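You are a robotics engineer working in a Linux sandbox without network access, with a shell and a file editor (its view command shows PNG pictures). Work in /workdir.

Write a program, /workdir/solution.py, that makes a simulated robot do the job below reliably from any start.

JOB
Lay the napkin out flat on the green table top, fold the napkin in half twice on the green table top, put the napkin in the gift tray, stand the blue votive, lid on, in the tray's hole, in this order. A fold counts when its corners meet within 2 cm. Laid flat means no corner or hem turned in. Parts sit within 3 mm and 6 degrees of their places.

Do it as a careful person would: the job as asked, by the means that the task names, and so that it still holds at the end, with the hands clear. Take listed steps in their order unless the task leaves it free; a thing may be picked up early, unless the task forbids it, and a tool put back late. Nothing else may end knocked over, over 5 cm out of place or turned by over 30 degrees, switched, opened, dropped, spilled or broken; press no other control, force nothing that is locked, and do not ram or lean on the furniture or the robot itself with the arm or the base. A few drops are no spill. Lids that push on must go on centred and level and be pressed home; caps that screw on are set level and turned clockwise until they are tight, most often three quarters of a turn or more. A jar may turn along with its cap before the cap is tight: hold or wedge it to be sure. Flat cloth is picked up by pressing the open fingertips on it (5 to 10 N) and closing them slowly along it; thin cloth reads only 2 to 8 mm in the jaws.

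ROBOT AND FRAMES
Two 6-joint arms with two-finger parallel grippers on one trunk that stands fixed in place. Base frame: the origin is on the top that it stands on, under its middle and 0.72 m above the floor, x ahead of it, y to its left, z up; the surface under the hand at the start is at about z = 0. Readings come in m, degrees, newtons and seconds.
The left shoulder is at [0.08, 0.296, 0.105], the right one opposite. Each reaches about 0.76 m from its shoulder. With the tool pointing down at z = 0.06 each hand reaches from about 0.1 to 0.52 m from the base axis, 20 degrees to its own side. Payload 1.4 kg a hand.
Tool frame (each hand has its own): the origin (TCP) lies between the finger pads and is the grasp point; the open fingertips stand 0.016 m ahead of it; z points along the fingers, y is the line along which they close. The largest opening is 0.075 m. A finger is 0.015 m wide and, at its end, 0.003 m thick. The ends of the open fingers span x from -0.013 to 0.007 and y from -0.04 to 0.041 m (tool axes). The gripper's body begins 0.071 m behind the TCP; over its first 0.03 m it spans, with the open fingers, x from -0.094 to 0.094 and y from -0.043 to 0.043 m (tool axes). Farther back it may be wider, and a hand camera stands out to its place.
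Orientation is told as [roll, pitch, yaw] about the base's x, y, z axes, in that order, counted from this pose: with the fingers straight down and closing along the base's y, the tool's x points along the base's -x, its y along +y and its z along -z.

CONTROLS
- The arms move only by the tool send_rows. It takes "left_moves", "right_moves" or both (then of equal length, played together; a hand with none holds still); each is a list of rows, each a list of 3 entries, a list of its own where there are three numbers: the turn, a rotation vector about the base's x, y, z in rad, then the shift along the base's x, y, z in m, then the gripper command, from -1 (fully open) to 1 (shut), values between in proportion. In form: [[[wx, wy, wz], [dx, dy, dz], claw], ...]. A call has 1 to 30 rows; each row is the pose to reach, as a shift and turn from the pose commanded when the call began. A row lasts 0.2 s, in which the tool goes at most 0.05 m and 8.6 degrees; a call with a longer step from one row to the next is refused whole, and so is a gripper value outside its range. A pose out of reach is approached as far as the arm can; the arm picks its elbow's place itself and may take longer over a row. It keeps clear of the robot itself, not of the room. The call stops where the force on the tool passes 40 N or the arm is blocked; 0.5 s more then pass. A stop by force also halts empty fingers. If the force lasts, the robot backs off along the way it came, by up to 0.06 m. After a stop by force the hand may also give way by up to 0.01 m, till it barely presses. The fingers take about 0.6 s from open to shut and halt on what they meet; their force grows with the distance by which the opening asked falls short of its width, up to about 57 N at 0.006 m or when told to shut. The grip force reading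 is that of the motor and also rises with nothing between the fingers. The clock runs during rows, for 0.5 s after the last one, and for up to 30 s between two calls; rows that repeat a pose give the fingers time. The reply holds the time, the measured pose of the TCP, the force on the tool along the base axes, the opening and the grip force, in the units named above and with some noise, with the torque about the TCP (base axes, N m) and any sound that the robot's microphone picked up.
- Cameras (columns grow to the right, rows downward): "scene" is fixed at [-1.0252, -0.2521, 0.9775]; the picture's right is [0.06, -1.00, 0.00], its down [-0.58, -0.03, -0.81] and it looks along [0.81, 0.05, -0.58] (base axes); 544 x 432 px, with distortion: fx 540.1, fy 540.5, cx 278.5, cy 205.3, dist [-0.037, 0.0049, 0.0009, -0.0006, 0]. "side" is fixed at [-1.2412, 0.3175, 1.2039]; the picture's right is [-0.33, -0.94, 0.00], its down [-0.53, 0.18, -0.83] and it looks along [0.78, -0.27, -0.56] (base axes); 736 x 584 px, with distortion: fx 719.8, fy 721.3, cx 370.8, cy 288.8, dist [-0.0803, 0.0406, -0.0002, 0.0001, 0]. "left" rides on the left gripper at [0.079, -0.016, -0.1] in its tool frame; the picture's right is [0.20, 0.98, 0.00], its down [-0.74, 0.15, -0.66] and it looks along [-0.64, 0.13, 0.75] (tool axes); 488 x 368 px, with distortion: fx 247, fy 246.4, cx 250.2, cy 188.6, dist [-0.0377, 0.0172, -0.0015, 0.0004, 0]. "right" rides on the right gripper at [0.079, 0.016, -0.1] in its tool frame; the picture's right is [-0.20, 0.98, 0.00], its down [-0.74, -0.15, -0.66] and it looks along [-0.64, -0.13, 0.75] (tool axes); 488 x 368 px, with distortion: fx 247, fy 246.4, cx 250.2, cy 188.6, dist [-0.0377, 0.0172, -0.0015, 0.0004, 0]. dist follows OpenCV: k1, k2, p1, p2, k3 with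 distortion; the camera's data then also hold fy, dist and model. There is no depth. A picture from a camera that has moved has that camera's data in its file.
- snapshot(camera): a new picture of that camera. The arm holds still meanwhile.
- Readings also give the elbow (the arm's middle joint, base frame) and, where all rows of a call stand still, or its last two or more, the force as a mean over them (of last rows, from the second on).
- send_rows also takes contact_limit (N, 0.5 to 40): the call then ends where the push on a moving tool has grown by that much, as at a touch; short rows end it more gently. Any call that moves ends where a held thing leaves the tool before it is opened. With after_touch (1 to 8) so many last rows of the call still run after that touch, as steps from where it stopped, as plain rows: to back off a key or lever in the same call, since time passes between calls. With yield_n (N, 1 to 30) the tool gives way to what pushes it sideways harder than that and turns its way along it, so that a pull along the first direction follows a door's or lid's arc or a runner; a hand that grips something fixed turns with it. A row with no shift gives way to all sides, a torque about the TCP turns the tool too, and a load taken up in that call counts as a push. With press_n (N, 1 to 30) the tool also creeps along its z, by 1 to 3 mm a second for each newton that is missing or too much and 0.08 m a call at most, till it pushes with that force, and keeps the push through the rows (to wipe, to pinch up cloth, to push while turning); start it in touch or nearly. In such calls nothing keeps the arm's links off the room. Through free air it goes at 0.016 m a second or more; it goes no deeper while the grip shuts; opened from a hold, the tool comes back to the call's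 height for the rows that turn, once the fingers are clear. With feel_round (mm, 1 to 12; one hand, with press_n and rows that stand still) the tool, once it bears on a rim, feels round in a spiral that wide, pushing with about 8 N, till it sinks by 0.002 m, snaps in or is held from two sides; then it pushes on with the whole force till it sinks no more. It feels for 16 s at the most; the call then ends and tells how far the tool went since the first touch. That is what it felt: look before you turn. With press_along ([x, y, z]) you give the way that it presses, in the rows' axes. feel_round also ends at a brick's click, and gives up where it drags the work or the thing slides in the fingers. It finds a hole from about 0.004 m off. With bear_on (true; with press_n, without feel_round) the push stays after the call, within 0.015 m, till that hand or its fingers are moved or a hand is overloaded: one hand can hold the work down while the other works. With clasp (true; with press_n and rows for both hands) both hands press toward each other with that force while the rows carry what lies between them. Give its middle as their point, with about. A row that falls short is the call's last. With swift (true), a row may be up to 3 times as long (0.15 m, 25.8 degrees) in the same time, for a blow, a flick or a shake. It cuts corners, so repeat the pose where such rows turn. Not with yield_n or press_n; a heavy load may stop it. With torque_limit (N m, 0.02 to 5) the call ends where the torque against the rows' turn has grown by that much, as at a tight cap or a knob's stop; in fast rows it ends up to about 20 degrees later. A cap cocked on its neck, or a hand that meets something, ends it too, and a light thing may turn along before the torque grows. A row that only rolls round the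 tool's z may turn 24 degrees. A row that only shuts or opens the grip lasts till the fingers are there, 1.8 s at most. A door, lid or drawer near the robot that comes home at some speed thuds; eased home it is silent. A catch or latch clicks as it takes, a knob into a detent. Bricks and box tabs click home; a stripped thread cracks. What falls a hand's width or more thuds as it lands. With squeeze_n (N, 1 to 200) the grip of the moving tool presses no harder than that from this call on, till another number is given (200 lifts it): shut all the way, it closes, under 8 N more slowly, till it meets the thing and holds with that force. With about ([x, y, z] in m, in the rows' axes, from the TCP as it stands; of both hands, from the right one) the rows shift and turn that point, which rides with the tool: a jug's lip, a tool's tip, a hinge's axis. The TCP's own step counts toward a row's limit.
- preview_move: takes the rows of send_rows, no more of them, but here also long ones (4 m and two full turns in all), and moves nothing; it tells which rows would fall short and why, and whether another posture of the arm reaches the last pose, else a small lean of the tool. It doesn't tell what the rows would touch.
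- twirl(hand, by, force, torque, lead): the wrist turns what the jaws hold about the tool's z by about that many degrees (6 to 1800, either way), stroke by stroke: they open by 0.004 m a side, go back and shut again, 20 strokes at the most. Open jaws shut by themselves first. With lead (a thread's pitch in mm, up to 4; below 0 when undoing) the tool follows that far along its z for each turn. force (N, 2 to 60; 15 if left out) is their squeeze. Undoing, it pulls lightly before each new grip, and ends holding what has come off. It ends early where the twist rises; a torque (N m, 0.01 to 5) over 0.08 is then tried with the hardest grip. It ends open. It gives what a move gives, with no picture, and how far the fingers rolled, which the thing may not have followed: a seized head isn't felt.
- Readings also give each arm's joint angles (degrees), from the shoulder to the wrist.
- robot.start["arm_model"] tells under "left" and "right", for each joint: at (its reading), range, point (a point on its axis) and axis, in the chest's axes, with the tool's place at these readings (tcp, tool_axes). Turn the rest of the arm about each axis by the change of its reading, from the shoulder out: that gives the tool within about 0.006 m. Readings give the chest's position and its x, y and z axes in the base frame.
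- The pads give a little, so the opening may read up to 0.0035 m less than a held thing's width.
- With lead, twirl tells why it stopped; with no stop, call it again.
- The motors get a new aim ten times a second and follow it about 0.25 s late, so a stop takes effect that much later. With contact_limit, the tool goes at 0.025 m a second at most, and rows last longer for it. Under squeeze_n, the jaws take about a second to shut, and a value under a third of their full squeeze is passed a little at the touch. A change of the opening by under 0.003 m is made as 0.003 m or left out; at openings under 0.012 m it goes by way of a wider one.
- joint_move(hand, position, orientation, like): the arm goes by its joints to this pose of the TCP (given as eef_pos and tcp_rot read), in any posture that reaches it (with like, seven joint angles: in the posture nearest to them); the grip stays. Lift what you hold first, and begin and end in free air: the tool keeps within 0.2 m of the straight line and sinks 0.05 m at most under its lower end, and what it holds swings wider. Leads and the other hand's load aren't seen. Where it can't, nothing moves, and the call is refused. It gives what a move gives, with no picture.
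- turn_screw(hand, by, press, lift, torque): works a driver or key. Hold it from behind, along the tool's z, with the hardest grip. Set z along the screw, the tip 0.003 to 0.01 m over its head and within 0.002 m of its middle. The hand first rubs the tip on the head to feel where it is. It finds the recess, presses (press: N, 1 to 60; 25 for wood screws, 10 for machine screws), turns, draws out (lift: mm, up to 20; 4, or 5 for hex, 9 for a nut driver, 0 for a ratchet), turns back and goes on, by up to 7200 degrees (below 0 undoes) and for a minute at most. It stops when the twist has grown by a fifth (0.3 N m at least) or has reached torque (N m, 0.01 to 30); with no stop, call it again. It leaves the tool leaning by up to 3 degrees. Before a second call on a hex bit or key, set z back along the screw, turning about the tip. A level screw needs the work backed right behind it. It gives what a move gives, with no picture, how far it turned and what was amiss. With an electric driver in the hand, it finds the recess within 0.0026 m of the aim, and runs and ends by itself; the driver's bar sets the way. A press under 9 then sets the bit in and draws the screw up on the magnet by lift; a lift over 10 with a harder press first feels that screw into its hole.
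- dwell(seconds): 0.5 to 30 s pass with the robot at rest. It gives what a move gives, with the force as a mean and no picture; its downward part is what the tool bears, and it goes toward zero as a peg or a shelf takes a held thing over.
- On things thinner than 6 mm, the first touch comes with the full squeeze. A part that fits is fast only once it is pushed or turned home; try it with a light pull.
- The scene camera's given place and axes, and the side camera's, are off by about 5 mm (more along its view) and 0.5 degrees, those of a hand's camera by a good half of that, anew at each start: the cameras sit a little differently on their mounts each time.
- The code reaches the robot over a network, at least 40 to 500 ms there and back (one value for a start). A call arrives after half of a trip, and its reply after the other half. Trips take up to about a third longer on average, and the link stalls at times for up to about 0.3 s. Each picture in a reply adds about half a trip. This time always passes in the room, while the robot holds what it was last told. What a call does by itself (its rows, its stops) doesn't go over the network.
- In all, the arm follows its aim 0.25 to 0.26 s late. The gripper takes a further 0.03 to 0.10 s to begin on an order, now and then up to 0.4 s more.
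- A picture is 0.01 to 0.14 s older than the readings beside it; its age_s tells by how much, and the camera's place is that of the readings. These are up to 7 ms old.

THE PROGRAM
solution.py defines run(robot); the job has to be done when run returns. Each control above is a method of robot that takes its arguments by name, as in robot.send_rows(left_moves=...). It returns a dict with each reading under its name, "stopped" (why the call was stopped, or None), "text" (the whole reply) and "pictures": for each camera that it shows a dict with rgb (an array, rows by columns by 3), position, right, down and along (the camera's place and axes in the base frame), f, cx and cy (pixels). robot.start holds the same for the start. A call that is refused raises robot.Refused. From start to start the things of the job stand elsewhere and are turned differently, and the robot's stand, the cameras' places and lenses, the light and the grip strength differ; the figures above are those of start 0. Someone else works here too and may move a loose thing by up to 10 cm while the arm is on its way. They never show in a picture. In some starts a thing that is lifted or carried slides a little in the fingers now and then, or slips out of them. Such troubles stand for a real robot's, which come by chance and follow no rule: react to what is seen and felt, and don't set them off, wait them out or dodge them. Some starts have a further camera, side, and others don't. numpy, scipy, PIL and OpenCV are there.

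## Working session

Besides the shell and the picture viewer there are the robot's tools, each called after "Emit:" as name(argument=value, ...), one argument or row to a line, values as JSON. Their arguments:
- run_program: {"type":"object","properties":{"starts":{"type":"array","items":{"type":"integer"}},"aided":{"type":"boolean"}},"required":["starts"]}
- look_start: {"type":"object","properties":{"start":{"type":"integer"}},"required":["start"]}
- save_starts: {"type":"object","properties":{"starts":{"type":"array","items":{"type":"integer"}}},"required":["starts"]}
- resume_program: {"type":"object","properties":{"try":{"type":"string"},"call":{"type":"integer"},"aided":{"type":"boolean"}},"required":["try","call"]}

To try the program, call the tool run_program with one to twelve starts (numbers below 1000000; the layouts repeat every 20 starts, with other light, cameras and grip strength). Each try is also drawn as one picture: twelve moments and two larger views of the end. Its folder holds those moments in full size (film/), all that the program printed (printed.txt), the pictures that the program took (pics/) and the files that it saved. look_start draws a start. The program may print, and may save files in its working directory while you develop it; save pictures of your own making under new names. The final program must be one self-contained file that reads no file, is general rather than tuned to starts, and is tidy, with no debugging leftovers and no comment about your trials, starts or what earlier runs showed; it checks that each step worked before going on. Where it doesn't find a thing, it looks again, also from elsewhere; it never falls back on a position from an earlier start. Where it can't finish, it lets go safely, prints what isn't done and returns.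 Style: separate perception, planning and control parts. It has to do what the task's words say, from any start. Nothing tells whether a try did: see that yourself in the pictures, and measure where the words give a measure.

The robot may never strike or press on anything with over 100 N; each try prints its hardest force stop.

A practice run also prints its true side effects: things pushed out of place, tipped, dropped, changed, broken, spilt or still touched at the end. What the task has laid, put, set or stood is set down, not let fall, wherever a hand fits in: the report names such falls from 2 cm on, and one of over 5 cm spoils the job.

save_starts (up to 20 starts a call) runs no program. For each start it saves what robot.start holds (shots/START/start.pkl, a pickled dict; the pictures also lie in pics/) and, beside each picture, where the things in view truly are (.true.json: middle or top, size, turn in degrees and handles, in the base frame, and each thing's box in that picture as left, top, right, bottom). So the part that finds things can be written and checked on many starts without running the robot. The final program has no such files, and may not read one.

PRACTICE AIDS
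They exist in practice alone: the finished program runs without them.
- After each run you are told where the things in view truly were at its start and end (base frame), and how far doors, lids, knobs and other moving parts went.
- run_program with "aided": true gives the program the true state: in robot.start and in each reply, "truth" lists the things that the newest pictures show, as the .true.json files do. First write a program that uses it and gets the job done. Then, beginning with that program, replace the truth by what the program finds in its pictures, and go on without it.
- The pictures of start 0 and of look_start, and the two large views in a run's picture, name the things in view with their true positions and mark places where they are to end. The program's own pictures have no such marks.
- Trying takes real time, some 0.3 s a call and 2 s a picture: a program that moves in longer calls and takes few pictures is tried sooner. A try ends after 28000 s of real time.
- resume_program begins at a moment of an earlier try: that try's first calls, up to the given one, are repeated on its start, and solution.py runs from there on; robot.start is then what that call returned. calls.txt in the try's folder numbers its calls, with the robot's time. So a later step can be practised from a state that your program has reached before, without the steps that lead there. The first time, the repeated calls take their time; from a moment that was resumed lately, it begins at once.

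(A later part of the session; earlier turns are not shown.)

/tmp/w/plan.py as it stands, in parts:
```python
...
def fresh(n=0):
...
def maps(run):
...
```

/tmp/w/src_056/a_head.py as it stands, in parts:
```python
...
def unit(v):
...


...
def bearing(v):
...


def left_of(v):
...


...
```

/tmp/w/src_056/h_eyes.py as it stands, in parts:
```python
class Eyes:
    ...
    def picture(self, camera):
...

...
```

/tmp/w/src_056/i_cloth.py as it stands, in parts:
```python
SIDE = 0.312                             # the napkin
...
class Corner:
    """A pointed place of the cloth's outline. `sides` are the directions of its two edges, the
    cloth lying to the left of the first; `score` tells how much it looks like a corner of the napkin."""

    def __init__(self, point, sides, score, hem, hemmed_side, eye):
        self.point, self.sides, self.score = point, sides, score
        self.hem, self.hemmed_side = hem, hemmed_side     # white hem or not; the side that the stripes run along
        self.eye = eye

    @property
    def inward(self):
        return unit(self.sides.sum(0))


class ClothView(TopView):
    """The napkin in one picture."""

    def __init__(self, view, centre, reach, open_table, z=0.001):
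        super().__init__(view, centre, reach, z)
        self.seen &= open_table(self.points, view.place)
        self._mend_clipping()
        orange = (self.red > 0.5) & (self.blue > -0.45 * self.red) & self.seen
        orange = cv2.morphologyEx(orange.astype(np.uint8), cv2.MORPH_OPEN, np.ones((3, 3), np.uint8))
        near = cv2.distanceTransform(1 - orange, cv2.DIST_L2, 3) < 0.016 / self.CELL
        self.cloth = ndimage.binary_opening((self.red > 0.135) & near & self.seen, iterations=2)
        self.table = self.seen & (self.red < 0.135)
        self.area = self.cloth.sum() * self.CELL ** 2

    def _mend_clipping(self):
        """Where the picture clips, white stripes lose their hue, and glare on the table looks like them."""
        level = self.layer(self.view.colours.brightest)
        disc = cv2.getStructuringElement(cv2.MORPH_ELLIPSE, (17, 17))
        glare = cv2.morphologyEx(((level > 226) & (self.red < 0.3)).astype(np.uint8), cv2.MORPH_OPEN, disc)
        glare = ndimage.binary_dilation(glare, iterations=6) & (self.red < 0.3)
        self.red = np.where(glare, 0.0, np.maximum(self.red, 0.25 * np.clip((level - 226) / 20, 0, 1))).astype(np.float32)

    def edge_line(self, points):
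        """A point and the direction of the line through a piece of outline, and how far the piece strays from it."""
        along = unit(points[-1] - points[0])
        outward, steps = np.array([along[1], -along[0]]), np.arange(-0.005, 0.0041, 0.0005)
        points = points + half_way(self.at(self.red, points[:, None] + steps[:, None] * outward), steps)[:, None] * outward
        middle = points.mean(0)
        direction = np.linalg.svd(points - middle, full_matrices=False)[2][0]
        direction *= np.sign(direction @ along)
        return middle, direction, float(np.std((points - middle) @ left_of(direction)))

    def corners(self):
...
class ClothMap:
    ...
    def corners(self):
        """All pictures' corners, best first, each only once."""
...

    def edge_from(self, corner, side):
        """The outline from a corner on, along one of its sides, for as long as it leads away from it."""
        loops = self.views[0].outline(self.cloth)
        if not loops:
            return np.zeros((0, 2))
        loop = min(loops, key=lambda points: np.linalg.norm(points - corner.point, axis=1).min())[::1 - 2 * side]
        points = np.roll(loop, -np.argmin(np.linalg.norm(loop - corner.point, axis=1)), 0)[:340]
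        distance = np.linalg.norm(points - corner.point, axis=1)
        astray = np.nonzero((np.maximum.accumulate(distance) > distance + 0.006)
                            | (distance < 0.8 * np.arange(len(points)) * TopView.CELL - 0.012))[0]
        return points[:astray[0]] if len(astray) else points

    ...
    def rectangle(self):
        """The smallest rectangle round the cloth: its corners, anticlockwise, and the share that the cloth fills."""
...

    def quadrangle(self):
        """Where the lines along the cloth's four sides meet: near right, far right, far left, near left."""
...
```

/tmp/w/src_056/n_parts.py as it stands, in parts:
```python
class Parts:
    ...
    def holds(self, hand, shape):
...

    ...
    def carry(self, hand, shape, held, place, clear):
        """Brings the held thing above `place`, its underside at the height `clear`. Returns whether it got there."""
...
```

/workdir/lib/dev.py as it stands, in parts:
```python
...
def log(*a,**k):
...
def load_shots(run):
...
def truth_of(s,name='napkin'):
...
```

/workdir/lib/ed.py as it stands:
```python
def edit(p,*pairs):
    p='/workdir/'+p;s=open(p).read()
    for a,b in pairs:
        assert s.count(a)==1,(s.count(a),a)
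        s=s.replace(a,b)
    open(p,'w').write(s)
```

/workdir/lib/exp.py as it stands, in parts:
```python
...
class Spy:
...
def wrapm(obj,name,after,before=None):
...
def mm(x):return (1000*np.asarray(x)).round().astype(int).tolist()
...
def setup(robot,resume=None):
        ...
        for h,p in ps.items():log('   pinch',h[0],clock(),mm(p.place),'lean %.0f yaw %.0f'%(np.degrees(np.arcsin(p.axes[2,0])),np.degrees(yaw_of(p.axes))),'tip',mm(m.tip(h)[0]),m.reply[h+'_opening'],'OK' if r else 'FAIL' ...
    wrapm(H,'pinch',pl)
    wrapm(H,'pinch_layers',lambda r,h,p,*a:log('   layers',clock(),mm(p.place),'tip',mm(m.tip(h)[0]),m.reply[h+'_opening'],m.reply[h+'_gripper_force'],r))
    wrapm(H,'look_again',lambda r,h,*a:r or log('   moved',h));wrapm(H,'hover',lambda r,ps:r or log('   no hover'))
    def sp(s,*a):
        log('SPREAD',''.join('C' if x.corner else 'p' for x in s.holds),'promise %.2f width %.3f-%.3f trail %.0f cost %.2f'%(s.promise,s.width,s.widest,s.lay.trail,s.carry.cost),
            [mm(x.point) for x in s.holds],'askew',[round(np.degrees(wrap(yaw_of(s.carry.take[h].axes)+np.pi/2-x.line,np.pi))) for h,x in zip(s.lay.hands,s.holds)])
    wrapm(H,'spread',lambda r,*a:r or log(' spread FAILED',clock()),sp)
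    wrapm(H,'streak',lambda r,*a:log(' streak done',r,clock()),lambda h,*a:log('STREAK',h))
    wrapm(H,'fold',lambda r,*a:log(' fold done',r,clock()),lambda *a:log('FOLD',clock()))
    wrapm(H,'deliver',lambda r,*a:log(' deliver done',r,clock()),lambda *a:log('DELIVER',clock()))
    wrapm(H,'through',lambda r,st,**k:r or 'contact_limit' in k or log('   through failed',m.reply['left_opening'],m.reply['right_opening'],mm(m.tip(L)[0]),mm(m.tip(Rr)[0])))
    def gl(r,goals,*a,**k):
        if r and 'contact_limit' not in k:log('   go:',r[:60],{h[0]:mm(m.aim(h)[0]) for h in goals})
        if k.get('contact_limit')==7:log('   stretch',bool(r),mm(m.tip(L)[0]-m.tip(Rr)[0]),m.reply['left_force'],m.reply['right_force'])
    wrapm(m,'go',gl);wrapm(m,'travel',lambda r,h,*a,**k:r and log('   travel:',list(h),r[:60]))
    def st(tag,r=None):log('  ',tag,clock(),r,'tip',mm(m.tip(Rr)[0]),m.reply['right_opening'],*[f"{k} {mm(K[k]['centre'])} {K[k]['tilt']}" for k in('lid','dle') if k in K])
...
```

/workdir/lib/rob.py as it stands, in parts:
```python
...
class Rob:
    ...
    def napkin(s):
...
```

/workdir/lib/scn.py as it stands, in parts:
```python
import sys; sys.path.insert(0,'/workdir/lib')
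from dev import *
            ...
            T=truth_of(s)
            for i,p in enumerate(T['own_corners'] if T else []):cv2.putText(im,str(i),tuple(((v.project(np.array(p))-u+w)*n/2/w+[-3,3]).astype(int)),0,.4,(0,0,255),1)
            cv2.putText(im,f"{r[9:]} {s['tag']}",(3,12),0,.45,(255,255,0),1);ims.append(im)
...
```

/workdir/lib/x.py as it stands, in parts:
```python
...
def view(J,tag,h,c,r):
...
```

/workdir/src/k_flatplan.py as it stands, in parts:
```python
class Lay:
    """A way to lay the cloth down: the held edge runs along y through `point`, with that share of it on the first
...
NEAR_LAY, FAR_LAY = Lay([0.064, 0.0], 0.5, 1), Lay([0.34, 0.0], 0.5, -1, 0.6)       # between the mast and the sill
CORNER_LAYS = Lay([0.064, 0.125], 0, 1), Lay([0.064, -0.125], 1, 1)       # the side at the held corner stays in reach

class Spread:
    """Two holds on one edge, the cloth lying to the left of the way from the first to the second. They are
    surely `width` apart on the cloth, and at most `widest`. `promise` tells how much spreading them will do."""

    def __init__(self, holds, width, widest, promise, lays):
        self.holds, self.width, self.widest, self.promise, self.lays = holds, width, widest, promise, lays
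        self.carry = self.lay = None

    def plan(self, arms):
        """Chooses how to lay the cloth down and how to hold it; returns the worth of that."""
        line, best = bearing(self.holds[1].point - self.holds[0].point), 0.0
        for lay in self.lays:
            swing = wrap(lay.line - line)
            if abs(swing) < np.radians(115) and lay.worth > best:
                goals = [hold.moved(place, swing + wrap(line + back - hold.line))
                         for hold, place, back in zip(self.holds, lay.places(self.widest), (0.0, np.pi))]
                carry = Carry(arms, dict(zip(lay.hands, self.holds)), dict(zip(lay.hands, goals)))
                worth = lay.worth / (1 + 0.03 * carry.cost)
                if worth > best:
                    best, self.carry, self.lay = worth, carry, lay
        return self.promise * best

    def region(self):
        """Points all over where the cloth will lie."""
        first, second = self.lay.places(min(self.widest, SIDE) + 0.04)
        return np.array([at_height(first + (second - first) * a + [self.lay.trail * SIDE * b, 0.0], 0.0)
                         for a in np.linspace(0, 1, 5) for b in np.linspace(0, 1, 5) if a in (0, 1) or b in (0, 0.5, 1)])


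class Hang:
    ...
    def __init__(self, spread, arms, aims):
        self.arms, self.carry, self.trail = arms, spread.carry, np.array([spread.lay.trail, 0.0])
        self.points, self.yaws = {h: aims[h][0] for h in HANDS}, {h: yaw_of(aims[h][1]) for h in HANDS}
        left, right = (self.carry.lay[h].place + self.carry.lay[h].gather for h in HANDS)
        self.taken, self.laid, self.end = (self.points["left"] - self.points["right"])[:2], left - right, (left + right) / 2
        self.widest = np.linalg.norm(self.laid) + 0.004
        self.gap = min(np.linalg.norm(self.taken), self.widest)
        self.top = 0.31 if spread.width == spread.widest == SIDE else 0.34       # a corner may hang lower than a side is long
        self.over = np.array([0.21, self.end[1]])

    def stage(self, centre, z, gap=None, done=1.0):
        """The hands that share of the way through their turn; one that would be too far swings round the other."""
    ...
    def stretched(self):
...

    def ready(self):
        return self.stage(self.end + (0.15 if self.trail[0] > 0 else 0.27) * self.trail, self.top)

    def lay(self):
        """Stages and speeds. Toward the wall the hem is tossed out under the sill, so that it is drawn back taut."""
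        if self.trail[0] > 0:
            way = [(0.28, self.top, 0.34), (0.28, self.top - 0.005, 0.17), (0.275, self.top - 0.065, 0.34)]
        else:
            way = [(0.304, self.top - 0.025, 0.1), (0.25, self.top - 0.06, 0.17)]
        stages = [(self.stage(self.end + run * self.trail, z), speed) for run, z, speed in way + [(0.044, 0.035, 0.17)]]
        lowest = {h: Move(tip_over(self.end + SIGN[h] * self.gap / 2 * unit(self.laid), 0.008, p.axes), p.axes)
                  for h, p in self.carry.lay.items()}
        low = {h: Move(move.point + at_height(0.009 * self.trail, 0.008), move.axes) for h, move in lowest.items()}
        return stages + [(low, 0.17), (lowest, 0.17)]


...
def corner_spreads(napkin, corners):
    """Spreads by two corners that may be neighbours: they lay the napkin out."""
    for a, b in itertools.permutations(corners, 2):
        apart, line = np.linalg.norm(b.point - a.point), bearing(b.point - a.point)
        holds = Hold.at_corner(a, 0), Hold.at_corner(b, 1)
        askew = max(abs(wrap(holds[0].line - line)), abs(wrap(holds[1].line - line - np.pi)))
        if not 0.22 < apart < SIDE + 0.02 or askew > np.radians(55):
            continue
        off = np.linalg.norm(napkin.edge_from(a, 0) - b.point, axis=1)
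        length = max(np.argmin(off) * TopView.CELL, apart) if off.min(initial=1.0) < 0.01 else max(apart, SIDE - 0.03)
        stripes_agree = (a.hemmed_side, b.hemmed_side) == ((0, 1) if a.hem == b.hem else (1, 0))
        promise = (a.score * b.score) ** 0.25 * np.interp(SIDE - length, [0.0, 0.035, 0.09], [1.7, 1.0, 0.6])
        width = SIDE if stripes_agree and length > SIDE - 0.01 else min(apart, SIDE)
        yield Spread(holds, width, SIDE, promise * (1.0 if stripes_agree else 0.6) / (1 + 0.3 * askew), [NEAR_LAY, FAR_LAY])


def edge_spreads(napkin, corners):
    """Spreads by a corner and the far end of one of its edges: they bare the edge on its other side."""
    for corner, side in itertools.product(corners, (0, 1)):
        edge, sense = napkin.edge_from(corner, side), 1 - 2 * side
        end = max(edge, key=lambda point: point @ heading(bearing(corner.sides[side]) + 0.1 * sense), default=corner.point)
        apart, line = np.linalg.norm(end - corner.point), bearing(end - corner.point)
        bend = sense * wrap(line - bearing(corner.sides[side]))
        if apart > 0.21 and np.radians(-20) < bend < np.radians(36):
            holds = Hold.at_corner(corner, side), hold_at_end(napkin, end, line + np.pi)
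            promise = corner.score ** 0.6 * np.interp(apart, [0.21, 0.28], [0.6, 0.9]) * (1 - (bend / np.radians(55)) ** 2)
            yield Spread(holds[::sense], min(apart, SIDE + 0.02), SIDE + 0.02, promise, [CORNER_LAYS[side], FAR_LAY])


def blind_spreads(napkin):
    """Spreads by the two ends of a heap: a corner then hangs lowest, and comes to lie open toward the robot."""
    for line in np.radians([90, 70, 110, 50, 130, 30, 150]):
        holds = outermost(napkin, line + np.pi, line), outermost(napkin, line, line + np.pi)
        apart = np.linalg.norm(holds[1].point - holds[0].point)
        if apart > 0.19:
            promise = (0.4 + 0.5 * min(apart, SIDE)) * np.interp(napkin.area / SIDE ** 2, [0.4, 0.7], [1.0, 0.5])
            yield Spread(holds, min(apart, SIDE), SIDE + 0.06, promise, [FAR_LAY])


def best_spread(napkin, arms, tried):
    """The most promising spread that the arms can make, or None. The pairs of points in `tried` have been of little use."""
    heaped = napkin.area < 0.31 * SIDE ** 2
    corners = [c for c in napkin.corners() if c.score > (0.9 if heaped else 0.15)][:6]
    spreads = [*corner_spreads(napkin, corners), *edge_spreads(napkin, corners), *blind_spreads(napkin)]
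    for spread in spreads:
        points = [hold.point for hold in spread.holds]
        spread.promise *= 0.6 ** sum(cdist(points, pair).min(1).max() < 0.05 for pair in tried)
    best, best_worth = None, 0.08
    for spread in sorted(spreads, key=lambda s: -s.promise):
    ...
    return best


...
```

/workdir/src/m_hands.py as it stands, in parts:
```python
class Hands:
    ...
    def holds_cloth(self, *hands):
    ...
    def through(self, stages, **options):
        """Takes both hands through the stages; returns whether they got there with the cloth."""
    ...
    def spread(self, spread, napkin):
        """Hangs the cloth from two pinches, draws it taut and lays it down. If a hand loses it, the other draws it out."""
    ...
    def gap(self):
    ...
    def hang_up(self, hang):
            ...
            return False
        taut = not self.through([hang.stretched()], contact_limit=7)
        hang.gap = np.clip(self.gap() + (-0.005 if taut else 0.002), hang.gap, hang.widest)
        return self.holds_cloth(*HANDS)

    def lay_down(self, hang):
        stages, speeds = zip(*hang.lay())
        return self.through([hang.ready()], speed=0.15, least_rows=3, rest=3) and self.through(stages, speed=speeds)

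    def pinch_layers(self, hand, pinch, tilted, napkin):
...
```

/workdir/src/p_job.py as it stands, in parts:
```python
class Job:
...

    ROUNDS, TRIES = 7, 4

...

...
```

View /workdir/view/b.png

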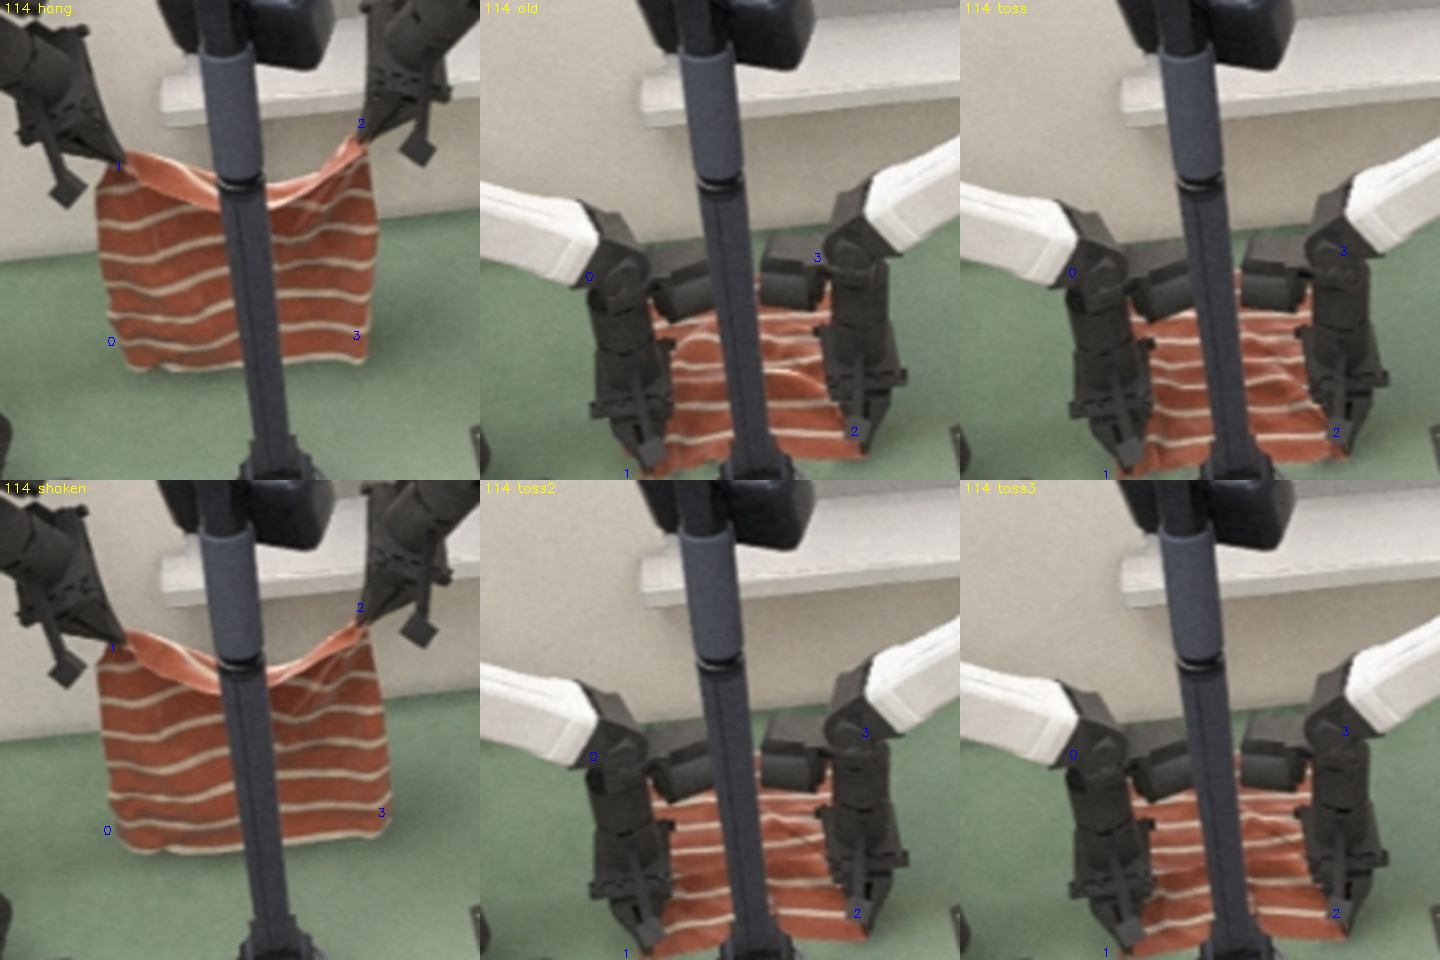

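View /workdir/view/a.png

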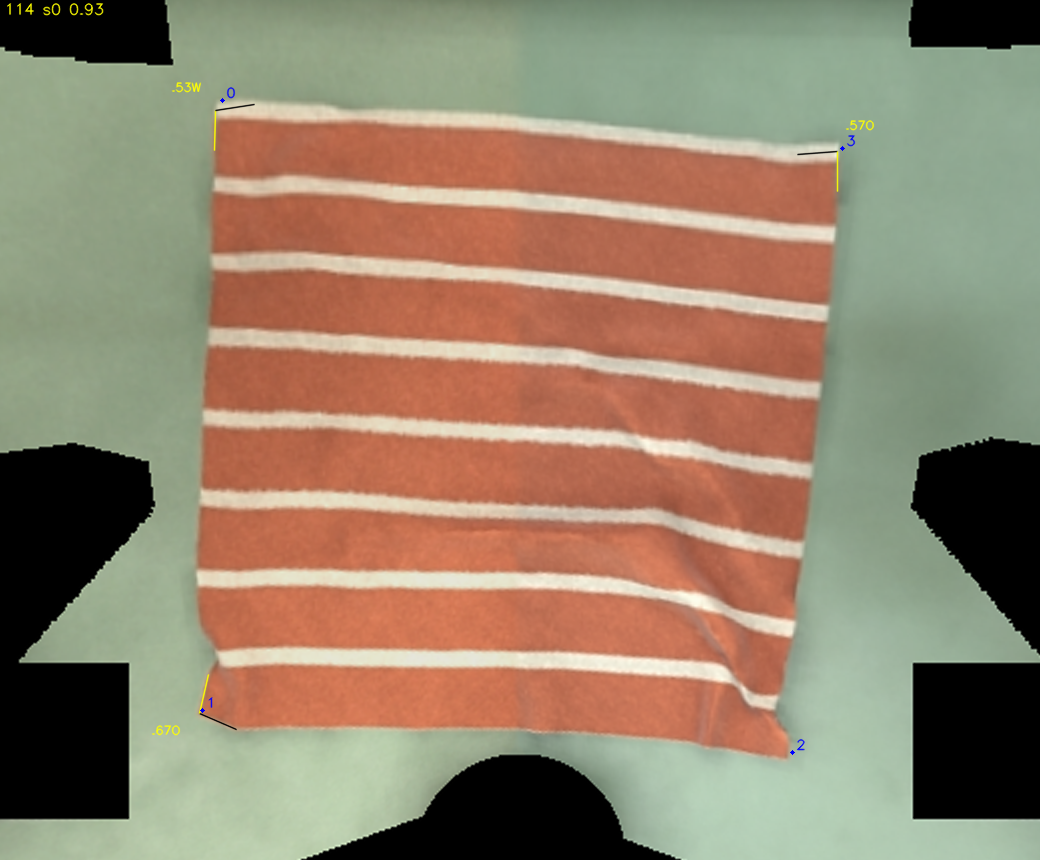

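```bash
cd /workdir
cat > /tmp/w/e3.py <<'E'
import sys,re;sys.path.insert(0,'/workdir/lib')
from ed import edit
edit('src/k_flatplan.py',
('self.widest = np.linalg.norm(self.laid) + 0.004','self.widest = np.linalg.norm(self.laid) + 0.028'),
('self.top = 0.31 if spread.width == spread.widest == SIDE else 0.34 ','self.top = 0.31 if spread.whole else 0.33 '),
('''    def ready(self):''','''    def shake(self):
        return [self.stage(self.over + [x, 0.0], self.top + z) for x, z in [(0.04, 0.02), (-0.04, 0.0)] * 3]

    def ready(self):'''),
('(0.275, self.top - 0.065, 0.34)]','(0.275, 0.09 + self.top / 2, 0.4)]'),
('''    """Two holds on one edge, the cloth lying to the left of the way from the first to the second. They are
    surely `width` apart on the cloth, and at most `widest`. `promise` tells how much spreading them will do."""

    def __init__(self, holds, width, widest, promise, lays):
        self.holds, self.width, self.widest, self.promise, self.lays = holds, width, widest, promise, lays
''','''    """Two holds on one edge, the cloth lying to the left of the way from the first to the second. They are at most
    `widest` apart on the cloth, and `whole` if they are surely the edge's ends. `promise` tells what spreading them will do."""

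    def __init__(self, holds, widest, promise, lays, whole=False):
        self.holds, self.widest, self.promise, self.lays, self.whole = holds, widest, promise, lays, whole
'''),
('''        stripes_agree = (a.hemmed_side, b.hemmed_side) == ((0, 1) if a.hem == b.hem else (1, 0))
        promise = (a.score * b.score) ** 0.25 * np.interp(SIDE - length, [0.0, 0.035, 0.09], [1.7, 1.0, 0.6])
        width = SIDE if stripes_agree and length > SIDE - 0.01 else min(apart, SIDE)
        yield Spread(holds, width, SIDE, promise * (1.0 if stripes_agree else 0.6) / (1 + 0.3 * askew), [NEAR_LAY, FAR_LAY])
''','''        agree = napkin.squarish or (a.hemmed_side, b.hemmed_side) == ((0, 1) if a.hem == b.hem else (1, 0))
        promise = (a.score * b.score) ** 0.33 * np.interp(SIDE - length, [0.0, 0.035, 0.09], [1.7, 1.1, 0.6])
        promise *= (1.0 if agree else 0.7) * napkin.edge_likeness(a.point, b.point) / (1 + 0.3 * askew)
        yield Spread(holds, SIDE, promise, [NEAR_LAY, FAR_LAY], agree and length > SIDE - 0.03)
'''),
('''            yield Spread(holds[::sense], min(apart, SIDE + 0.02), SIDE + 0.02, promise, [CORNER_LAYS[side], FAR_LAY])
''','''            promise *= napkin.edge_likeness(*(corner.point, end)[::sense]) * (0.6 if napkin.squarish else 1.0)
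            yield Spread(holds[::sense], SIDE + 0.005, promise, [CORNER_LAYS[side], FAR_LAY])
'''),
('yield Spread(holds, min(apart, SIDE), SIDE + 0.06, promise, [FAR_LAY])','yield Spread(holds, SIDE + 0.05, promise, [FAR_LAY])'),
('''    corners = [c for c in napkin.corners() if''','''    corners = [c for c in (napkin.square_corners() if napkin.squarish else napkin.corners()) if'''))
edit('src/i_cloth.py',
('''    def edge_from(self, corner, side):''','''    @property
    def squarish(self):
        return self.area > 0.68 * SIDE ** 2 and self.rectangle()[1] > 0.78

    def square_corners(self):
        """The four corners of a napkin that lies nearly open, judged also by how well they fill out its quadrangle."""
        box, points, seen, found = self.quadrangle(), self.points[:, :2], self.corners(), []
        for i, vertex in enumerate(box):
            sides = np.array([unit(box[(i + 1) % 4] - vertex), unit(box[i - 1] - vertex)])
            depth = (points - vertex) @ unit(sides.sum(0))
            tip = points[depth < depth.min() + 0.002].mean(0)
            fill = 1 / (1 + (max(depth.min(), 0.0) / 0.012) ** 2)
            near = [c for c in seen if np.linalg.norm(c.point - tip) < 0.014 or c.score > 0.5 and np.linalg.norm(c.point - vertex) < 0.07]
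            if near and near[0].score > 0.5:
                found.append(near[0])
            else:
                found.append(Corner(tip, sides, fill * (0.5 + 0.6 * (near[0].score if near else 0.0))))
        return found

    def edge_likeness(self, start, end):
        """From 0 to 1: whether the cloth lies to the left of that line, with its stripes along or across it."""
        along = unit(end - start)
        share, depth = ((self.views[0].points[..., :2] - start) @ direction for direction in (along, left_of(along)))
        band = self.cloth & (depth > 0.0) & (depth < 0.05) & (share > 0.0) & (share < np.linalg.norm(end - start))
        grain = np.concatenate([view.grain()[band] for view in self.views])
        square = np.real(grain.sum() * np.exp(-4j * bearing(along))) / (np.abs(grain).sum() + 1e-9)
        return np.interp(square, [-0.5, 0.3], [0.4, 1.0]) * np.mean(depth[self.cloth] > -0.02) ** 1.5

    def edge_from(self, corner, side):'''),
('''    def edge_line(self, points):''','''    def grain(self):
        """The stripes' direction, as complex numbers with four times its angle, so that along and across are alike."""
        slope = sum(ndimage.gaussian_filter(self.red, 1.5, order) * part for order, part in (((0, 1), 1), ((1, 0), 1j)))
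        return slope ** 4 / (np.abs(slope) ** 2 + 1e-12) * ndimage.binary_erosion(self.cloth, iterations=6)

    def edge_line(self, points):'''),
('def __init__(self, point, sides, score, hem, hemmed_side, eye):','def __init__(self, point, sides, score, hem=None, hemmed_side=None, eye=None):'))
edit('src/m_hands.py',
('''        taut = not self.through([hang.stretched()], contact_limit=7)
        hang.gap = np.clip(self.gap() + (-0.005 if taut else 0.002), hang.gap, hang.widest)
        return self.holds_cloth(*HANDS)
''','''        self.through([hang.stretched()], contact_limit=7)
        hang.gap = np.clip(self.gap() - 0.003, hang.gap, hang.widest)
        return self.holds_cloth(*HANDS)
'''),
('''        stages, speeds = zip(*hang.lay())
        return self.through([hang.ready()], speed=0.15, least_rows=3, rest=3) and self.through(stages, speed=speeds)
''','''        """Shakes the cloth out, lets it come to rest and lays it down."""
        stages, speeds = zip(*hang.lay())
        return (self.through(hang.shake() + [hang.ready()], speed=[0.5] * 6 + [0.12], rest=5)
                and self.through(stages, speed=speeds))
'''))
edit('src/p_job.py',('ROUNDS, TRIES = 7, 4','ROUNDS, TRIES = 8, 4'))
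edit('lib/exp.py',("'promise %.2f width %.3f-%.3f trail %.0f cost %.2f'%(s.promise,s.width,s.widest,","'promise %.2f whole %d trail %.0f cost %.2f'%(s.promise,s.whole,"),
("""    wrapm(H,'streak',""","""    def top(r,stages,**k):
        if k.get('rest')==5 and J.diagnose:
            e.tag='hang'+str(n[0]-1);e.picture('scene');e.tag='close';T=K.get('kin');T and log('   hang',mm(T['own_corners']),'gap',mm(H.gap()),m.reply['left_opening'],m.reply['right_opening'])
    J.diagnose=True;wrapm(H,'through',top)
    def pr(r,moves,force,**k):
        for h in moves:
            if 'squeeze_n' in k and not H.holds_cloth(h):
                log('   EMPTY',h,mm(m.tip(h)[0]),m.reply[h+'_opening'],m.reply[h+'_force'])
                if J.diagnose:e.tag='empty';e.picture(h);e.tag='close'
    wrapm(H,'press',pr)
    wrapm(H,'streak',"""))
E
python /tmp/w/e3.py && sed -i 's/J.hands.look_again=lambda \*a:True/J.hands.look_again=lambda *a:True;J.diagnose=False/' /tmp/w/plan.py && cat > /tmp/w/plan3.py <<'E'
"""only the choice of spread on saved surveys"""
import sys;sys.path.insert(0,'/tmp/w')
from plan import *
J=fresh()
for run in sys.argv[1:]:
    S=load_shots(run)
    for t,M in maps(run):
        Q=np.array(truth_of([s for s in S if s['tag']==t and truth_of(s)][-1])['own_corners'])
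        t0=time.time();sp=best_spread(M,J.motion.arms,[])
        who=lambda p:(lambda d:f"{d.argmin()}@{1000*d.min():.0f}")(np.linalg.norm(Q[:,:2]-p,axis=1))
        print(run[9:],t,'%.2f'%(M.area/SIDE**2),'SQ' if M.squarish else '  ',sp and (''.join('C' if x.corner else 'p' for x in sp.holds),[who(x.point) for x in sp.holds],'pr %.2f'%sp.promise,sp.whole,sp.lay.trail,'c%.1f'%sp.carry.cost,'like %.2f'%M.edge_likeness(*[x.point for x in sp.holds])),
              [f"{who(c.point)}:{c.score:.2f}" for c in M.square_corners()] if M.squarish else '','%.1fs'%(time.time()-t0))
E
python /tmp/w/plan3.py 056_start111 056_start112 056_start114 056_start116 056_start117 056_start118 057_start114 2>&1 | cut -c1-200
```

```text
111 s0 0.25    ('pp', ['2@81', '0@27'], 'pr 0.53', False, -1, 'c2.9', 'like 0.23')  1.3s
111 s1 0.51    ('Cp', ['1@2', '2@37'], 'pr 0.69', False, 1, 'c4.0', 'like 0.91')  0.7s
111 s2 0.50    ('Cp', ['1@4', '2@39'], 'pr 0.70', False, 1, 'c4.1', 'like 0.91')  0.7s
111 s3 0.51    ('CC', ['0@56', '1@7'], 'pr 0.71', False, 1, 'c1.1', 'like 1.00')  0.9s
111 s4 0.77 SQ ('pC', ['1@81', '2@2'], 'pr 0.31', False, 1, 'c3.2', 'like 0.82') ['1@29:0.04', '2@2:0.86', '3@34:0.08', '0@27:0.19'] 0.6s
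111 s5 0.55    ('pp', ['2@76', '0@5'], 'pr 0.42', False, -1, 'c2.6', 'like 0.15')  1.5s
111 s6 0.46    ('CC', ['2@3', '3@0'], 'pr 1.20', np.True_, -1, 'c3.3', 'like 0.97')  1.1s
111 s7 0.20    None  0.0s
112 s0 0.24    ('pp', ['2@81', '0@28'], 'pr 0.54', False, -1, 'c2.9', 'like 0.31')  1.3s
112 s1 0.49    ('Cp', ['1@3', '2@83'], 'pr 0.74', False, 1, 'c5.2', 'like 0.94')  0.7s
112 s2 0.17    ('pp', ['1@52', '3@116'], 'pr 0.50', False, -1, 'c4.8', 'like 0.77')  0.3s
112 s3 0.32    ('pC', ['0@22', '1@23'], 'pr 0.47', False, 1, 'c3.2', 'like 0.87')  1.3s
112 s4 0.52    ('pC', ['1@40', '2@2'], 'pr 0.63', False, 1, 'c6.4', 'like 0.95')  1.3s
112 s5 0.52    ('pC', ['1@38', '2@3'], 'pr 0.52', False, 1, 'c6.6', 'like 0.96')  1.5s
112 s6 0.47    ('CC', ['1@25', '2@3'], 'pr 0.78', np.False_, 1, 'c1.5', 'like 1.00')  0.8s
112 s7 0.73 SQ ('CC', ['1@26', '2@6'], 'pr 1.18', np.True_, 1, 'c0.6', 'like 1.00') ['2@6:0.99', '3@7:0.22', '0@5:0.78', '1@26:0.86'] 1.3s
114 s0 0.24    ('pp', ['2@72', '0@45'], 'pr 0.53', False, -1, 'c2.8', 'like 0.59')  1.0s
114 s1 0.32    ('CC', ['1@6', '2@4'], 'pr 1.42', np.True_, 1, 'c1.2', 'like 1.00')  0.4s
114 s2 0.80 SQ ('CC', ['0@7', '1@6'], 'pr 1.09', np.True_, 1, 'c3.2', 'like 1.00') ['2@5:0.54', '3@21:0.25', '0@7:0.65', '1@6:0.76'] 1.3s
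114 s3 0.86 SQ ('CC', ['0@3', '1@4'], 'pr 1.08', np.True_, 1, 'c3.8', 'like 1.00') ['2@4:0.53', '3@21:0.38', '0@3:0.83', '1@4:0.48'] 1.6s
114 s4 0.22    ('pp', ['0@109', '2@57'], 'pr 0.50', False, -1, 'c4.9', 'like 0.50')  0.7s
114 s5 0.25    ('pp', ['3@89', '0@12'], 'pr 0.51', False, -1, 'c6.6', 'like 0.41')  0.5s
114 s6 0.19    ('pp', ['2@8', '1@84'], 'pr 0.50', False, -1, 'c4.8', 'like 0.33')  0.6s
114 s7 0.18    ('pp', ['2@5', '1@79'], 'pr 0.50', False, -1, 'c9.8', 'like 0.29')  0.6s
116 s0 0.23    ('pp', ['2@76', '0@45'], 'pr 0.53', False, -1, 'c2.7', 'like 0.31')  1.4s
116 s1 0.24    ('pp', ['2@10', '0@32'], 'pr 0.56', False, -1, 'c2.7', 'like 0.43')  0.9s
116 s2 0.25    ('pp', ['2@6', '0@28'], 'pr 0.56', False, -1, 'c2.6', 'like 0.48')  1.0s
116 s3 0.63    ('pp', ['2@9', '0@57'], 'pr 0.34', False, -1, 'c4.6', 'like 0.23')  0.9s
116 s4 0.53    ('CC', ['1@1', '2@0'], 'pr 1.07', np.True_, 1, 'c1.1', 'like 0.90')  0.9s
116 s5 0.53    ('CC', ['1@2', '2@1'], 'pr 1.28', np.True_, 1, 'c1.2', 'like 0.90')  0.5s
116 s6 0.86 SQ ('CC', ['1@2', '2@6'], 'pr 1.37', np.True_, 1, 'c0.4', 'like 1.00') ['2@6:0.90', '3@60:0.05', '0@31:0.33', '1@2:0.82'] 1.2s
116 s7 0.86 SQ ('CC', ['1@1', '2@1'], 'pr 0.96', np.True_, 1, 'c0.5', 'like 1.00') ['2@1:0.40', '3@62:0.04', '0@29:0.41', '1@1:0.83'] 1.0s
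116 s8 0.46    ('CC', ['1@107', '2@118'], 'pr 0.81', np.True_, 1, 'c0.3', 'like 1.00')  0.6s
116 s9 0.25    ('pp', ['2@187', '0@4'], 'pr 0.51', False, -1, 'c4.0', 'like 0.22')  1.0s
116 s10 0.25    ('pp', ['0@146', '2@114'], 'pr 0.51', False, -1, 'c6.0', 'like 0.17')  0.6s
117 s0 0.27    ('pp', ['2@80', '0@41'], 'pr 0.53', False, -1, 'c2.8', 'like 0.46')  1.0s
117 s1 0.28    ('pp', ['2@58', '0@30'], 'pr 0.56', False, -1, 'c5.1', 'like 0.53')  0.7s
117 s2 0.17    None  0.0s
117 s3 0.26    ('pp', ['0@47', '2@38'], 'pr 0.55', False, -1, 'c2.5', 'like 0.66')  1.2s
117 s4 0.44    ('pC', ['2@44', '1@4'], 'pr 0.63', False, 1, 'c6.0', 'like 0.99')  0.7s
117 s5 0.20    ('Cp', ['3@73', '1@8'], 'pr 0.52', False, 1, 'c8.9', 'like 0.95')  0.6s
117 s6 0.47    ('pp', ['1@43', '3@50'], 'pr 0.48', False, -1, 'c3.0', 'like 0.08')  0.9s
117 s7 0.47    ('pp', ['1@9', '3@48'], 'pr 0.49', False, -1, 'c3.5', 'like 0.05')  0.9s
118 s0 0.22    ('pp', ['2@73', '0@28'], 'pr 0.53', False, -1, 'c3.1', 'like 0.31')  1.4s
118 s1 0.38    ('CC', ['1@3', '2@6'], 'pr 1.32', np.True_, 1, 'c0.6', 'like 1.00')  0.5s
118 s2 0.26    ('pp', ['3@125', '1@4'], 'pr 0.51', False, -1, 'c4.8', 'like 0.37')  0.7s
118 s3 0.51    ('pC', ['1@23', '2@6'], 'pr 0.90', False, 1, 'c4.4', 'like 1.00')  0.8s
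118 s4 0.78 SQ ('CC', ['0@6', '1@43'], 'pr 1.02', np.True_, 1, 'c1.4', 'like 1.00') ['2@6:0.97', '3@6:0.79', '0@6:0.66', '1@43:0.57'] 1.5s
118 s5 0.73    ('CC', ['2@4', '3@2'], 'pr 1.40', np.True_, -1, 'c3.5', 'like 1.00')  1.0s
118 s6 0.93 SQ ('CC', ['3@3', '0@2'], 'pr 1.32', np.True_, 1, 'c2.2', 'like 1.00') ['1@35:0.31', '2@5:0.65', '3@3:0.66', '0@2:0.75'] 1.3s
118 s7 0.43    ('CC', ['0@4', '2@8'], 'pr 0.53', False, 1, 'c0.6', 'like 0.79')  0.9s
114 s0 0.96 SQ ('CC', ['2@3', '3@3'], 'pr 1.14', np.True_, 1, 'c2.8', 'like 1.00') ['2@3:0.58', '3@3:0.57', '0@6:0.53', '1@2:0.67'] 1.3s
```

```bash
cd /workdir && cat > /tmp/w/e4.py <<'E'
import sys,re;sys.path.insert(0,'/workdir/lib')
from ed import edit
edit('src/k_flatplan.py',
('''CORNER_LAYS = ''','''HEAP_LAY = Lay([0.315, 0.0], 0.5, -1, 0.6)
CORNER_LAYS = '''),
('SIDE + 0.05, promise, [FAR_LAY])','SIDE + 0.05, promise, [HEAP_LAY])'),
('''        return self.stage(self.end + (0.15 if self.trail[0] > 0 else 0.27) * self.trail, self.top)''',
 '''        return self.stage(np.array([0.228 if self.trail[0] > 0 else 0.07, self.end[1]]), self.top)'''),
('''            way = [(0.28, self.top, 0.34), (0.28, self.top - 0.005, 0.17), (0.275, 0.09 + self.top / 2, 0.4)]
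        else:
            way = [(0.304, self.top - 0.025, 0.1), (0.25, self.top - 0.06, 0.17)]
        stages = [(self.stage(self.end + run * self.trail, z), speed) for run, z, speed in way + [(0.044, 0.035, 0.17)]]
''','''            way = [(0.36, self.top, 0.34), (0.36, self.top - 0.005, 0.17), (0.355, 0.09 + self.top / 2, 0.4)]
        else:
            way = [(0.036, self.top - 0.025, 0.1), (0.08, self.top - 0.06, 0.17)]
        way.append((self.end[0] + 0.044 * self.trail[0], 0.035, 0.17))
        stages = [(self.stage(np.array([x, self.end[1]]), z), speed) for x, z, speed in way]
'''))
edit('src/m_hands.py',('speed=[0.5] * 6 + [0.12]','speed=[0.5] * 6 + [0.15]'))
E
python /tmp/w/e4.py && python /tmp/w/plan.py 056_start111 056_start118 2>&1 | grep -v "stretch\|==" | cut -c1-170 | tail -40; cp /tmp/w/driver.py solution.py
```

```text
SPREAD pp promise 0.53 whole 0 trail -1 cost 1.90 [[234, -200], [182, 52]] askew [0, 0]
SPREAD Cp promise 0.69 whole 0 trail 1 cost 3.95 [[95, 24], [340, -127]] askew [-15, 45]
SPREAD Cp promise 0.70 whole 0 trail 1 cost 4.08 [[91, 21], [343, -128]] askew [-30, 45]
SPREAD CC promise 0.71 whole 0 trail 1 cost 1.14 [[300, 192], [92, 11]] askew [0, 15]
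SPREAD pC promise 0.31 whole 0 trail 1 cost 3.24 [[30, -70], [241, -210]] askew [-45, -15]
SPREAD pp promise 0.42 whole 0 trail -1 cost 1.60 [[105, -167], [107, 175]] askew [0, -15]
SPREAD CC promise 1.20 whole 1 trail -1 cost 3.25 [[61, -114], [317, 54]] askew [-30, 0]
none
SPREAD pp promise 0.53 whole 0 trail -1 cost 2.03 [[198, -134], [181, 116]] askew [15, 0]
SPREAD CC promise 1.32 whole 1 trail 1 cost 0.58 [[236, 117], [263, -178]] askew [0, 0]
SPREAD pp promise 0.51 whole 0 trail -1 cost 3.25 [[345, 67], [126, 117]] askew [0, 0]
SPREAD pC promise 0.90 whole 0 trail 1 cost 4.44 [[358, 119], [122, -31]] askew [-45, 30]
SPREAD CC promise 1.02 whole 1 trail 1 cost 1.41 [[304, 197], [26, 135]] askew [-15, 0]
SPREAD CC promise 1.40 whole 1 trail -1 cost 3.51 [[281, -217], [340, 87]] askew [0, 15]
SPREAD CC promise 1.32 whole 1 trail 1 cost 2.19 [[334, 154], [29, 132]] askew [-30, 15]
SPREAD CC promise 0.53 whole 0 trail 1 cost 0.59 [[303, 158], [111, -88]] askew [0, 0]
```

Emit:
run_program(
  starts=[111,112,114,116,117,118],
  aided=true,
)

```text
start 111: the program ran to its end; ended at 229 s after 117 calls; force stops 0; side effects: none; picture: runs/058_start111/film.png
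truly, at the start (base frame, m): napkin middle [0.217, -0.062, 0.018], its own corners [[0.178, 0.025, 0.001], [0.277, -0.023, 0.006], [0.212, -0.122, 0.036], [0.228, -0.022, 0.038]], 23% lying open; gift tray top [0.21, -0.707, 0.005], turned 90.0 degrees; votive candle middle [0.076, -0.477, 0.027], turned -94.0 degrees; votive lid middle [0.022, -0.683, 0.015], turned -132.0 degrees; gift tray middle [0.21, -0.67, 0.014], turned -90.0 degrees; door lever middle [0.472, 0.561, 0.301], turned to -0.0 degrees (shut 0.0, open 40.0)
truly, at the end (base frame, m): napkin middle [0.226, -0.028, 0.004], its own corners [[0.075, 0.12, 0.009], [0.372, 0.105, 0.001], [0.366, -0.112, 0.029], [0.073, -0.143, 0.01]], 78% lying open; green table top top [0.198, -0.32, 0.0], turned 90.0 degrees; gift tray top [0.21, -0.707, 0.005], turned 90.0 degrees; votive candle middle [0.076, -0.477, 0.027], turned -94.0 degrees; votive lid middle [0.022, -0.683, 0.015], turned -132.0 degrees
truly, parts that move: door lever turns from 0 (shut) to 40 (open) degrees: -0 at the start, -0 to -0 on the way, -0 at the end

start 112: the program ran to its end; ended at 255 s after 135 calls; force stops 0; side effects: none; picture: runs/058_start112/film.png
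truly, at the start (base frame, m): napkin middle [0.188, -0.05, 0.02], its own corners [[0.196, 0.054, 0.001], [0.259, -0.029, 0.002], [0.159, -0.112, 0.031], [0.248, -0.025, 0.032]], 22% lying open; green table top top [0.199, -0.32, 0.0], turned 90.0 degrees; gift tray top [0.21, -0.707, 0.005], turned 90.0 degrees; votive candle middle [0.036, -0.545, 0.027], turned 51.0 degrees; votive lid middle [0.033, -0.699, 0.015], turned 88.0 degrees; gift tray middle [0.21, -0.67, 0.014], turned -90.0 degrees; door lever middle [0.472, 0.561, 0.301], turned to -0.0 degrees (shut 0.0, open 40.0)
truly, at the end (base frame, m): napkin middle [0.18, -0.033, 0.002], its own corners [[0.334, -0.189, 0.001], [0.327, 0.103, 0.001], [0.025, 0.125, 0.003], [0.03, -0.178, 0.011]], 93% lying open; gift tray top [0.21, -0.707, 0.005], turned 90.0 degrees; votive candle middle [0.036, -0.545, 0.027], turned 51.0 degrees; votive lid middle [0.033, -0.699, 0.015], turned 88.0 degrees
truly, parts that move: door lever turns from 0 (shut) to 40 (open) degrees: -0 at the start, -0 to -0 on the way, -0 at the end

start 114: the program ran to its end; ended at 270 s after 117 calls; force stops 0; side effects: none; picture: runs/058_start114/film.png
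truly, at the start (base frame, m): napkin middle [0.154, -0.04, 0.018], its own corners [[0.105, 0.036, 0.001], [0.201, 0.016, 0.006], [0.183, -0.106, 0.037], [0.167, 0.019, 0.046]], 22% lying open; green table top top [0.198, -0.32, 0.0], turned 90.0 degrees; gift tray top [0.21, -0.707, 0.005], turned 90.0 degrees; votive candle middle [0.025, -0.567, 0.027], turned -104.0 degrees; votive lid middle [0.026, -0.754, 0.015], turned -2.0 degrees; gift tray middle [0.21, -0.67, 0.014], turned -90.0 degrees; door lever middle [0.472, 0.561, 0.301], turned to -0.0 degrees (shut 0.0, open 40.0)
truly, at the end (base frame, m): napkin middle [0.218, -0.72, 0.013], its own corners [[0.294, -0.651, 0.019], [0.257, -0.634, 0.017], [0.307, -0.66, 0.014], [0.306, -0.659, 0.007]], 25% lying open; green table top top [0.198, -0.32, 0.0], turned 90.0 degrees; gift tray top [0.21, -0.707, 0.005], turned 90.0 degrees; votive candle middle [0.025, -0.567, 0.027], turned -104.0 degrees; votive lid middle [0.026, -0.754, 0.015], turned -2.0 degrees; gift tray middle [0.21, -0.67, 0.014], turned -90.0 degrees; door lever middle [0.472, 0.561, 0.301], turned to -0.0 degrees (shut 0.0, open 40.0)
truly, parts that move: door lever turns from 0 (shut) to 40 (open) degrees: -0 at the start, -0 to -0 on the way, -0 at the end

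start 116: the program ran to its end; ended at 454 s after 194 calls; force stops 0; side effects: none; picture: runs/058_start116/film.png
truly, at the start (base frame, m): napkin middle [0.173, 0.003, 0.018], its own corners [[0.132, 0.09, 0.001], [0.229, 0.054, 0.004], [0.178, -0.069, 0.041], [0.212, 0.037, 0.027]], 23% lying open; gift tray top [0.21, -0.707, 0.005], turned 90.0 degrees; votive candle middle [0.019, -0.48, 0.027], turned 77.0 degrees; votive lid middle [0.034, -0.772, 0.015], turned -31.0 degrees; gift tray middle [0.21, -0.67, 0.014], turned -90.0 degrees; door lever middle [0.472, 0.561, 0.301], turned to -0.0 degrees (shut 0.0, open 40.0)
truly, at the end (base frame, m): napkin middle [0.222, -0.714, 0.014], its own corners [[0.287, -0.654, 0.027], [0.272, -0.647, 0.022], [0.283, -0.657, 0.006], [0.296, -0.636, 0.008]], 24% lying open; gift tray top [0.21, -0.707, 0.005], turned 90.0 degrees; votive candle middle [0.019, -0.48, 0.027], turned 77.0 degrees; votive lid middle [0.034, -0.772, 0.015], turned -31.0 degrees; gift tray middle [0.21, -0.67, 0.014], turned -90.0 degrees; door lever middle [0.472, 0.561, 0.301], turned to -0.0 degrees (shut 0.0, open 40.0)
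truly, parts that move: door lever turns from 0 (shut) to 40 (open) degrees: -0 at the start, -0 to -0 on the way, -0 at the end

start 117: the program ran to its end; ended at 337 s after 156 calls; force stops 0; side effects: none; picture: runs/058_start117/film.png
truly, at the start (base frame, m): napkin middle [0.207, -0.013, 0.016], its own corners [[0.198, 0.092, 0.001], [0.278, 0.022, 0.002], [0.113, -0.07, 0.001], [0.294, -0.002, 0.016]], 25% lying open; green table top top [0.198, -0.32, 0.0], turned 90.0 degrees; gift tray top [0.21, -0.707, 0.005], turned 90.0 degrees; votive candle middle [0.054, -0.468, 0.027], turned -45.0 degrees; votive lid middle [0.031, -0.591, 0.015], turned 166.0 degrees; gift tray middle [0.21, -0.67, 0.014], turned -90.0 degrees; door lever middle [0.472, 0.561, 0.301], turned to -0.0 degrees (shut 0.0, open 40.0)
truly, at the end (base frame, m): napkin middle [0.231, 0.003, 0.004], its own corners [[0.388, -0.146, 0.004], [0.087, -0.159, 0.001], [0.089, 0.11, 0.001], [0.326, 0.129, 0.001]], 86% lying open; green table top top [0.198, -0.32, 0.0], turned 90.0 degrees; gift tray top [0.21, -0.707, 0.005], turned 90.0 degrees; votive candle middle [0.054, -0.468, 0.027], turned -45.0 degrees; votive lid middle [0.031, -0.591, 0.015], turned 166.0 degrees
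truly, parts that move: door lever turns from 0 (shut) to 40 (open) degrees: -0 at the start, -0 to -0 on the way, -0 at the end

start 118: the program ran to its end; ended at 537 s after 214 calls; force stops 0; side effects: none; picture: runs/058_start118/film.png
truly, at the start (base frame, m): napkin middle [0.203, -0.004, 0.02], its own corners [[0.184, 0.088, 0.001], [0.266, 0.024, 0.011], [0.19, -0.061, 0.037], [0.212, 0.029, 0.038]], 21% lying open; green table top top [0.198, -0.32, 0.0], turned 90.0 degrees; gift tray top [0.21, -0.707, 0.005], turned 90.0 degrees; votive candle middle [0.035, -0.573, 0.027], turned 56.0 degrees; votive lid middle [0.024, -0.724, 0.015], turned -78.0 degrees; gift tray middle [0.21, -0.67, 0.014], turned -90.0 degrees; door lever middle [0.472, 0.561, 0.301], turned to -0.0 degrees (shut 0.0, open 40.0)
truly, at the end (base frame, m): napkin middle [0.217, -0.722, 0.016], its own corners [[0.273, -0.651, 0.006], [0.254, -0.664, 0.014], [0.287, -0.668, 0.015], [0.264, -0.633, 0.011]], 19% lying open; green table top top [0.198, -0.32, 0.0], turned 90.0 degrees; gift tray top [0.21, -0.707, 0.005], turned 90.0 degrees; votive candle middle [0.035, -0.573, 0.027], turned 56.0 degrees; votive lid middle [0.024, -0.724, 0.015], turned -78.0 degrees; gift tray middle [0.21, -0.67, 0.014], turned -90.0 degrees; door lever middle [0.472, 0.561, 0.301], turned to -0.0 degrees (shut 0.0, open 40.0)
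truly, parts that move: door lever turns from 0 (shut) to 40 (open) degrees: -0 at the start, -0 to -0 on the way, -0 at the end; left window sash turns from 0 (shut) to 80 (open) degrees: 0 at the start, 0 to 0 on the way, 0 at the end; left window handle turns from 0 (shut) to 90 (open) degrees: 0 at the start, 0 to 0 on the way, 0 at the end
```

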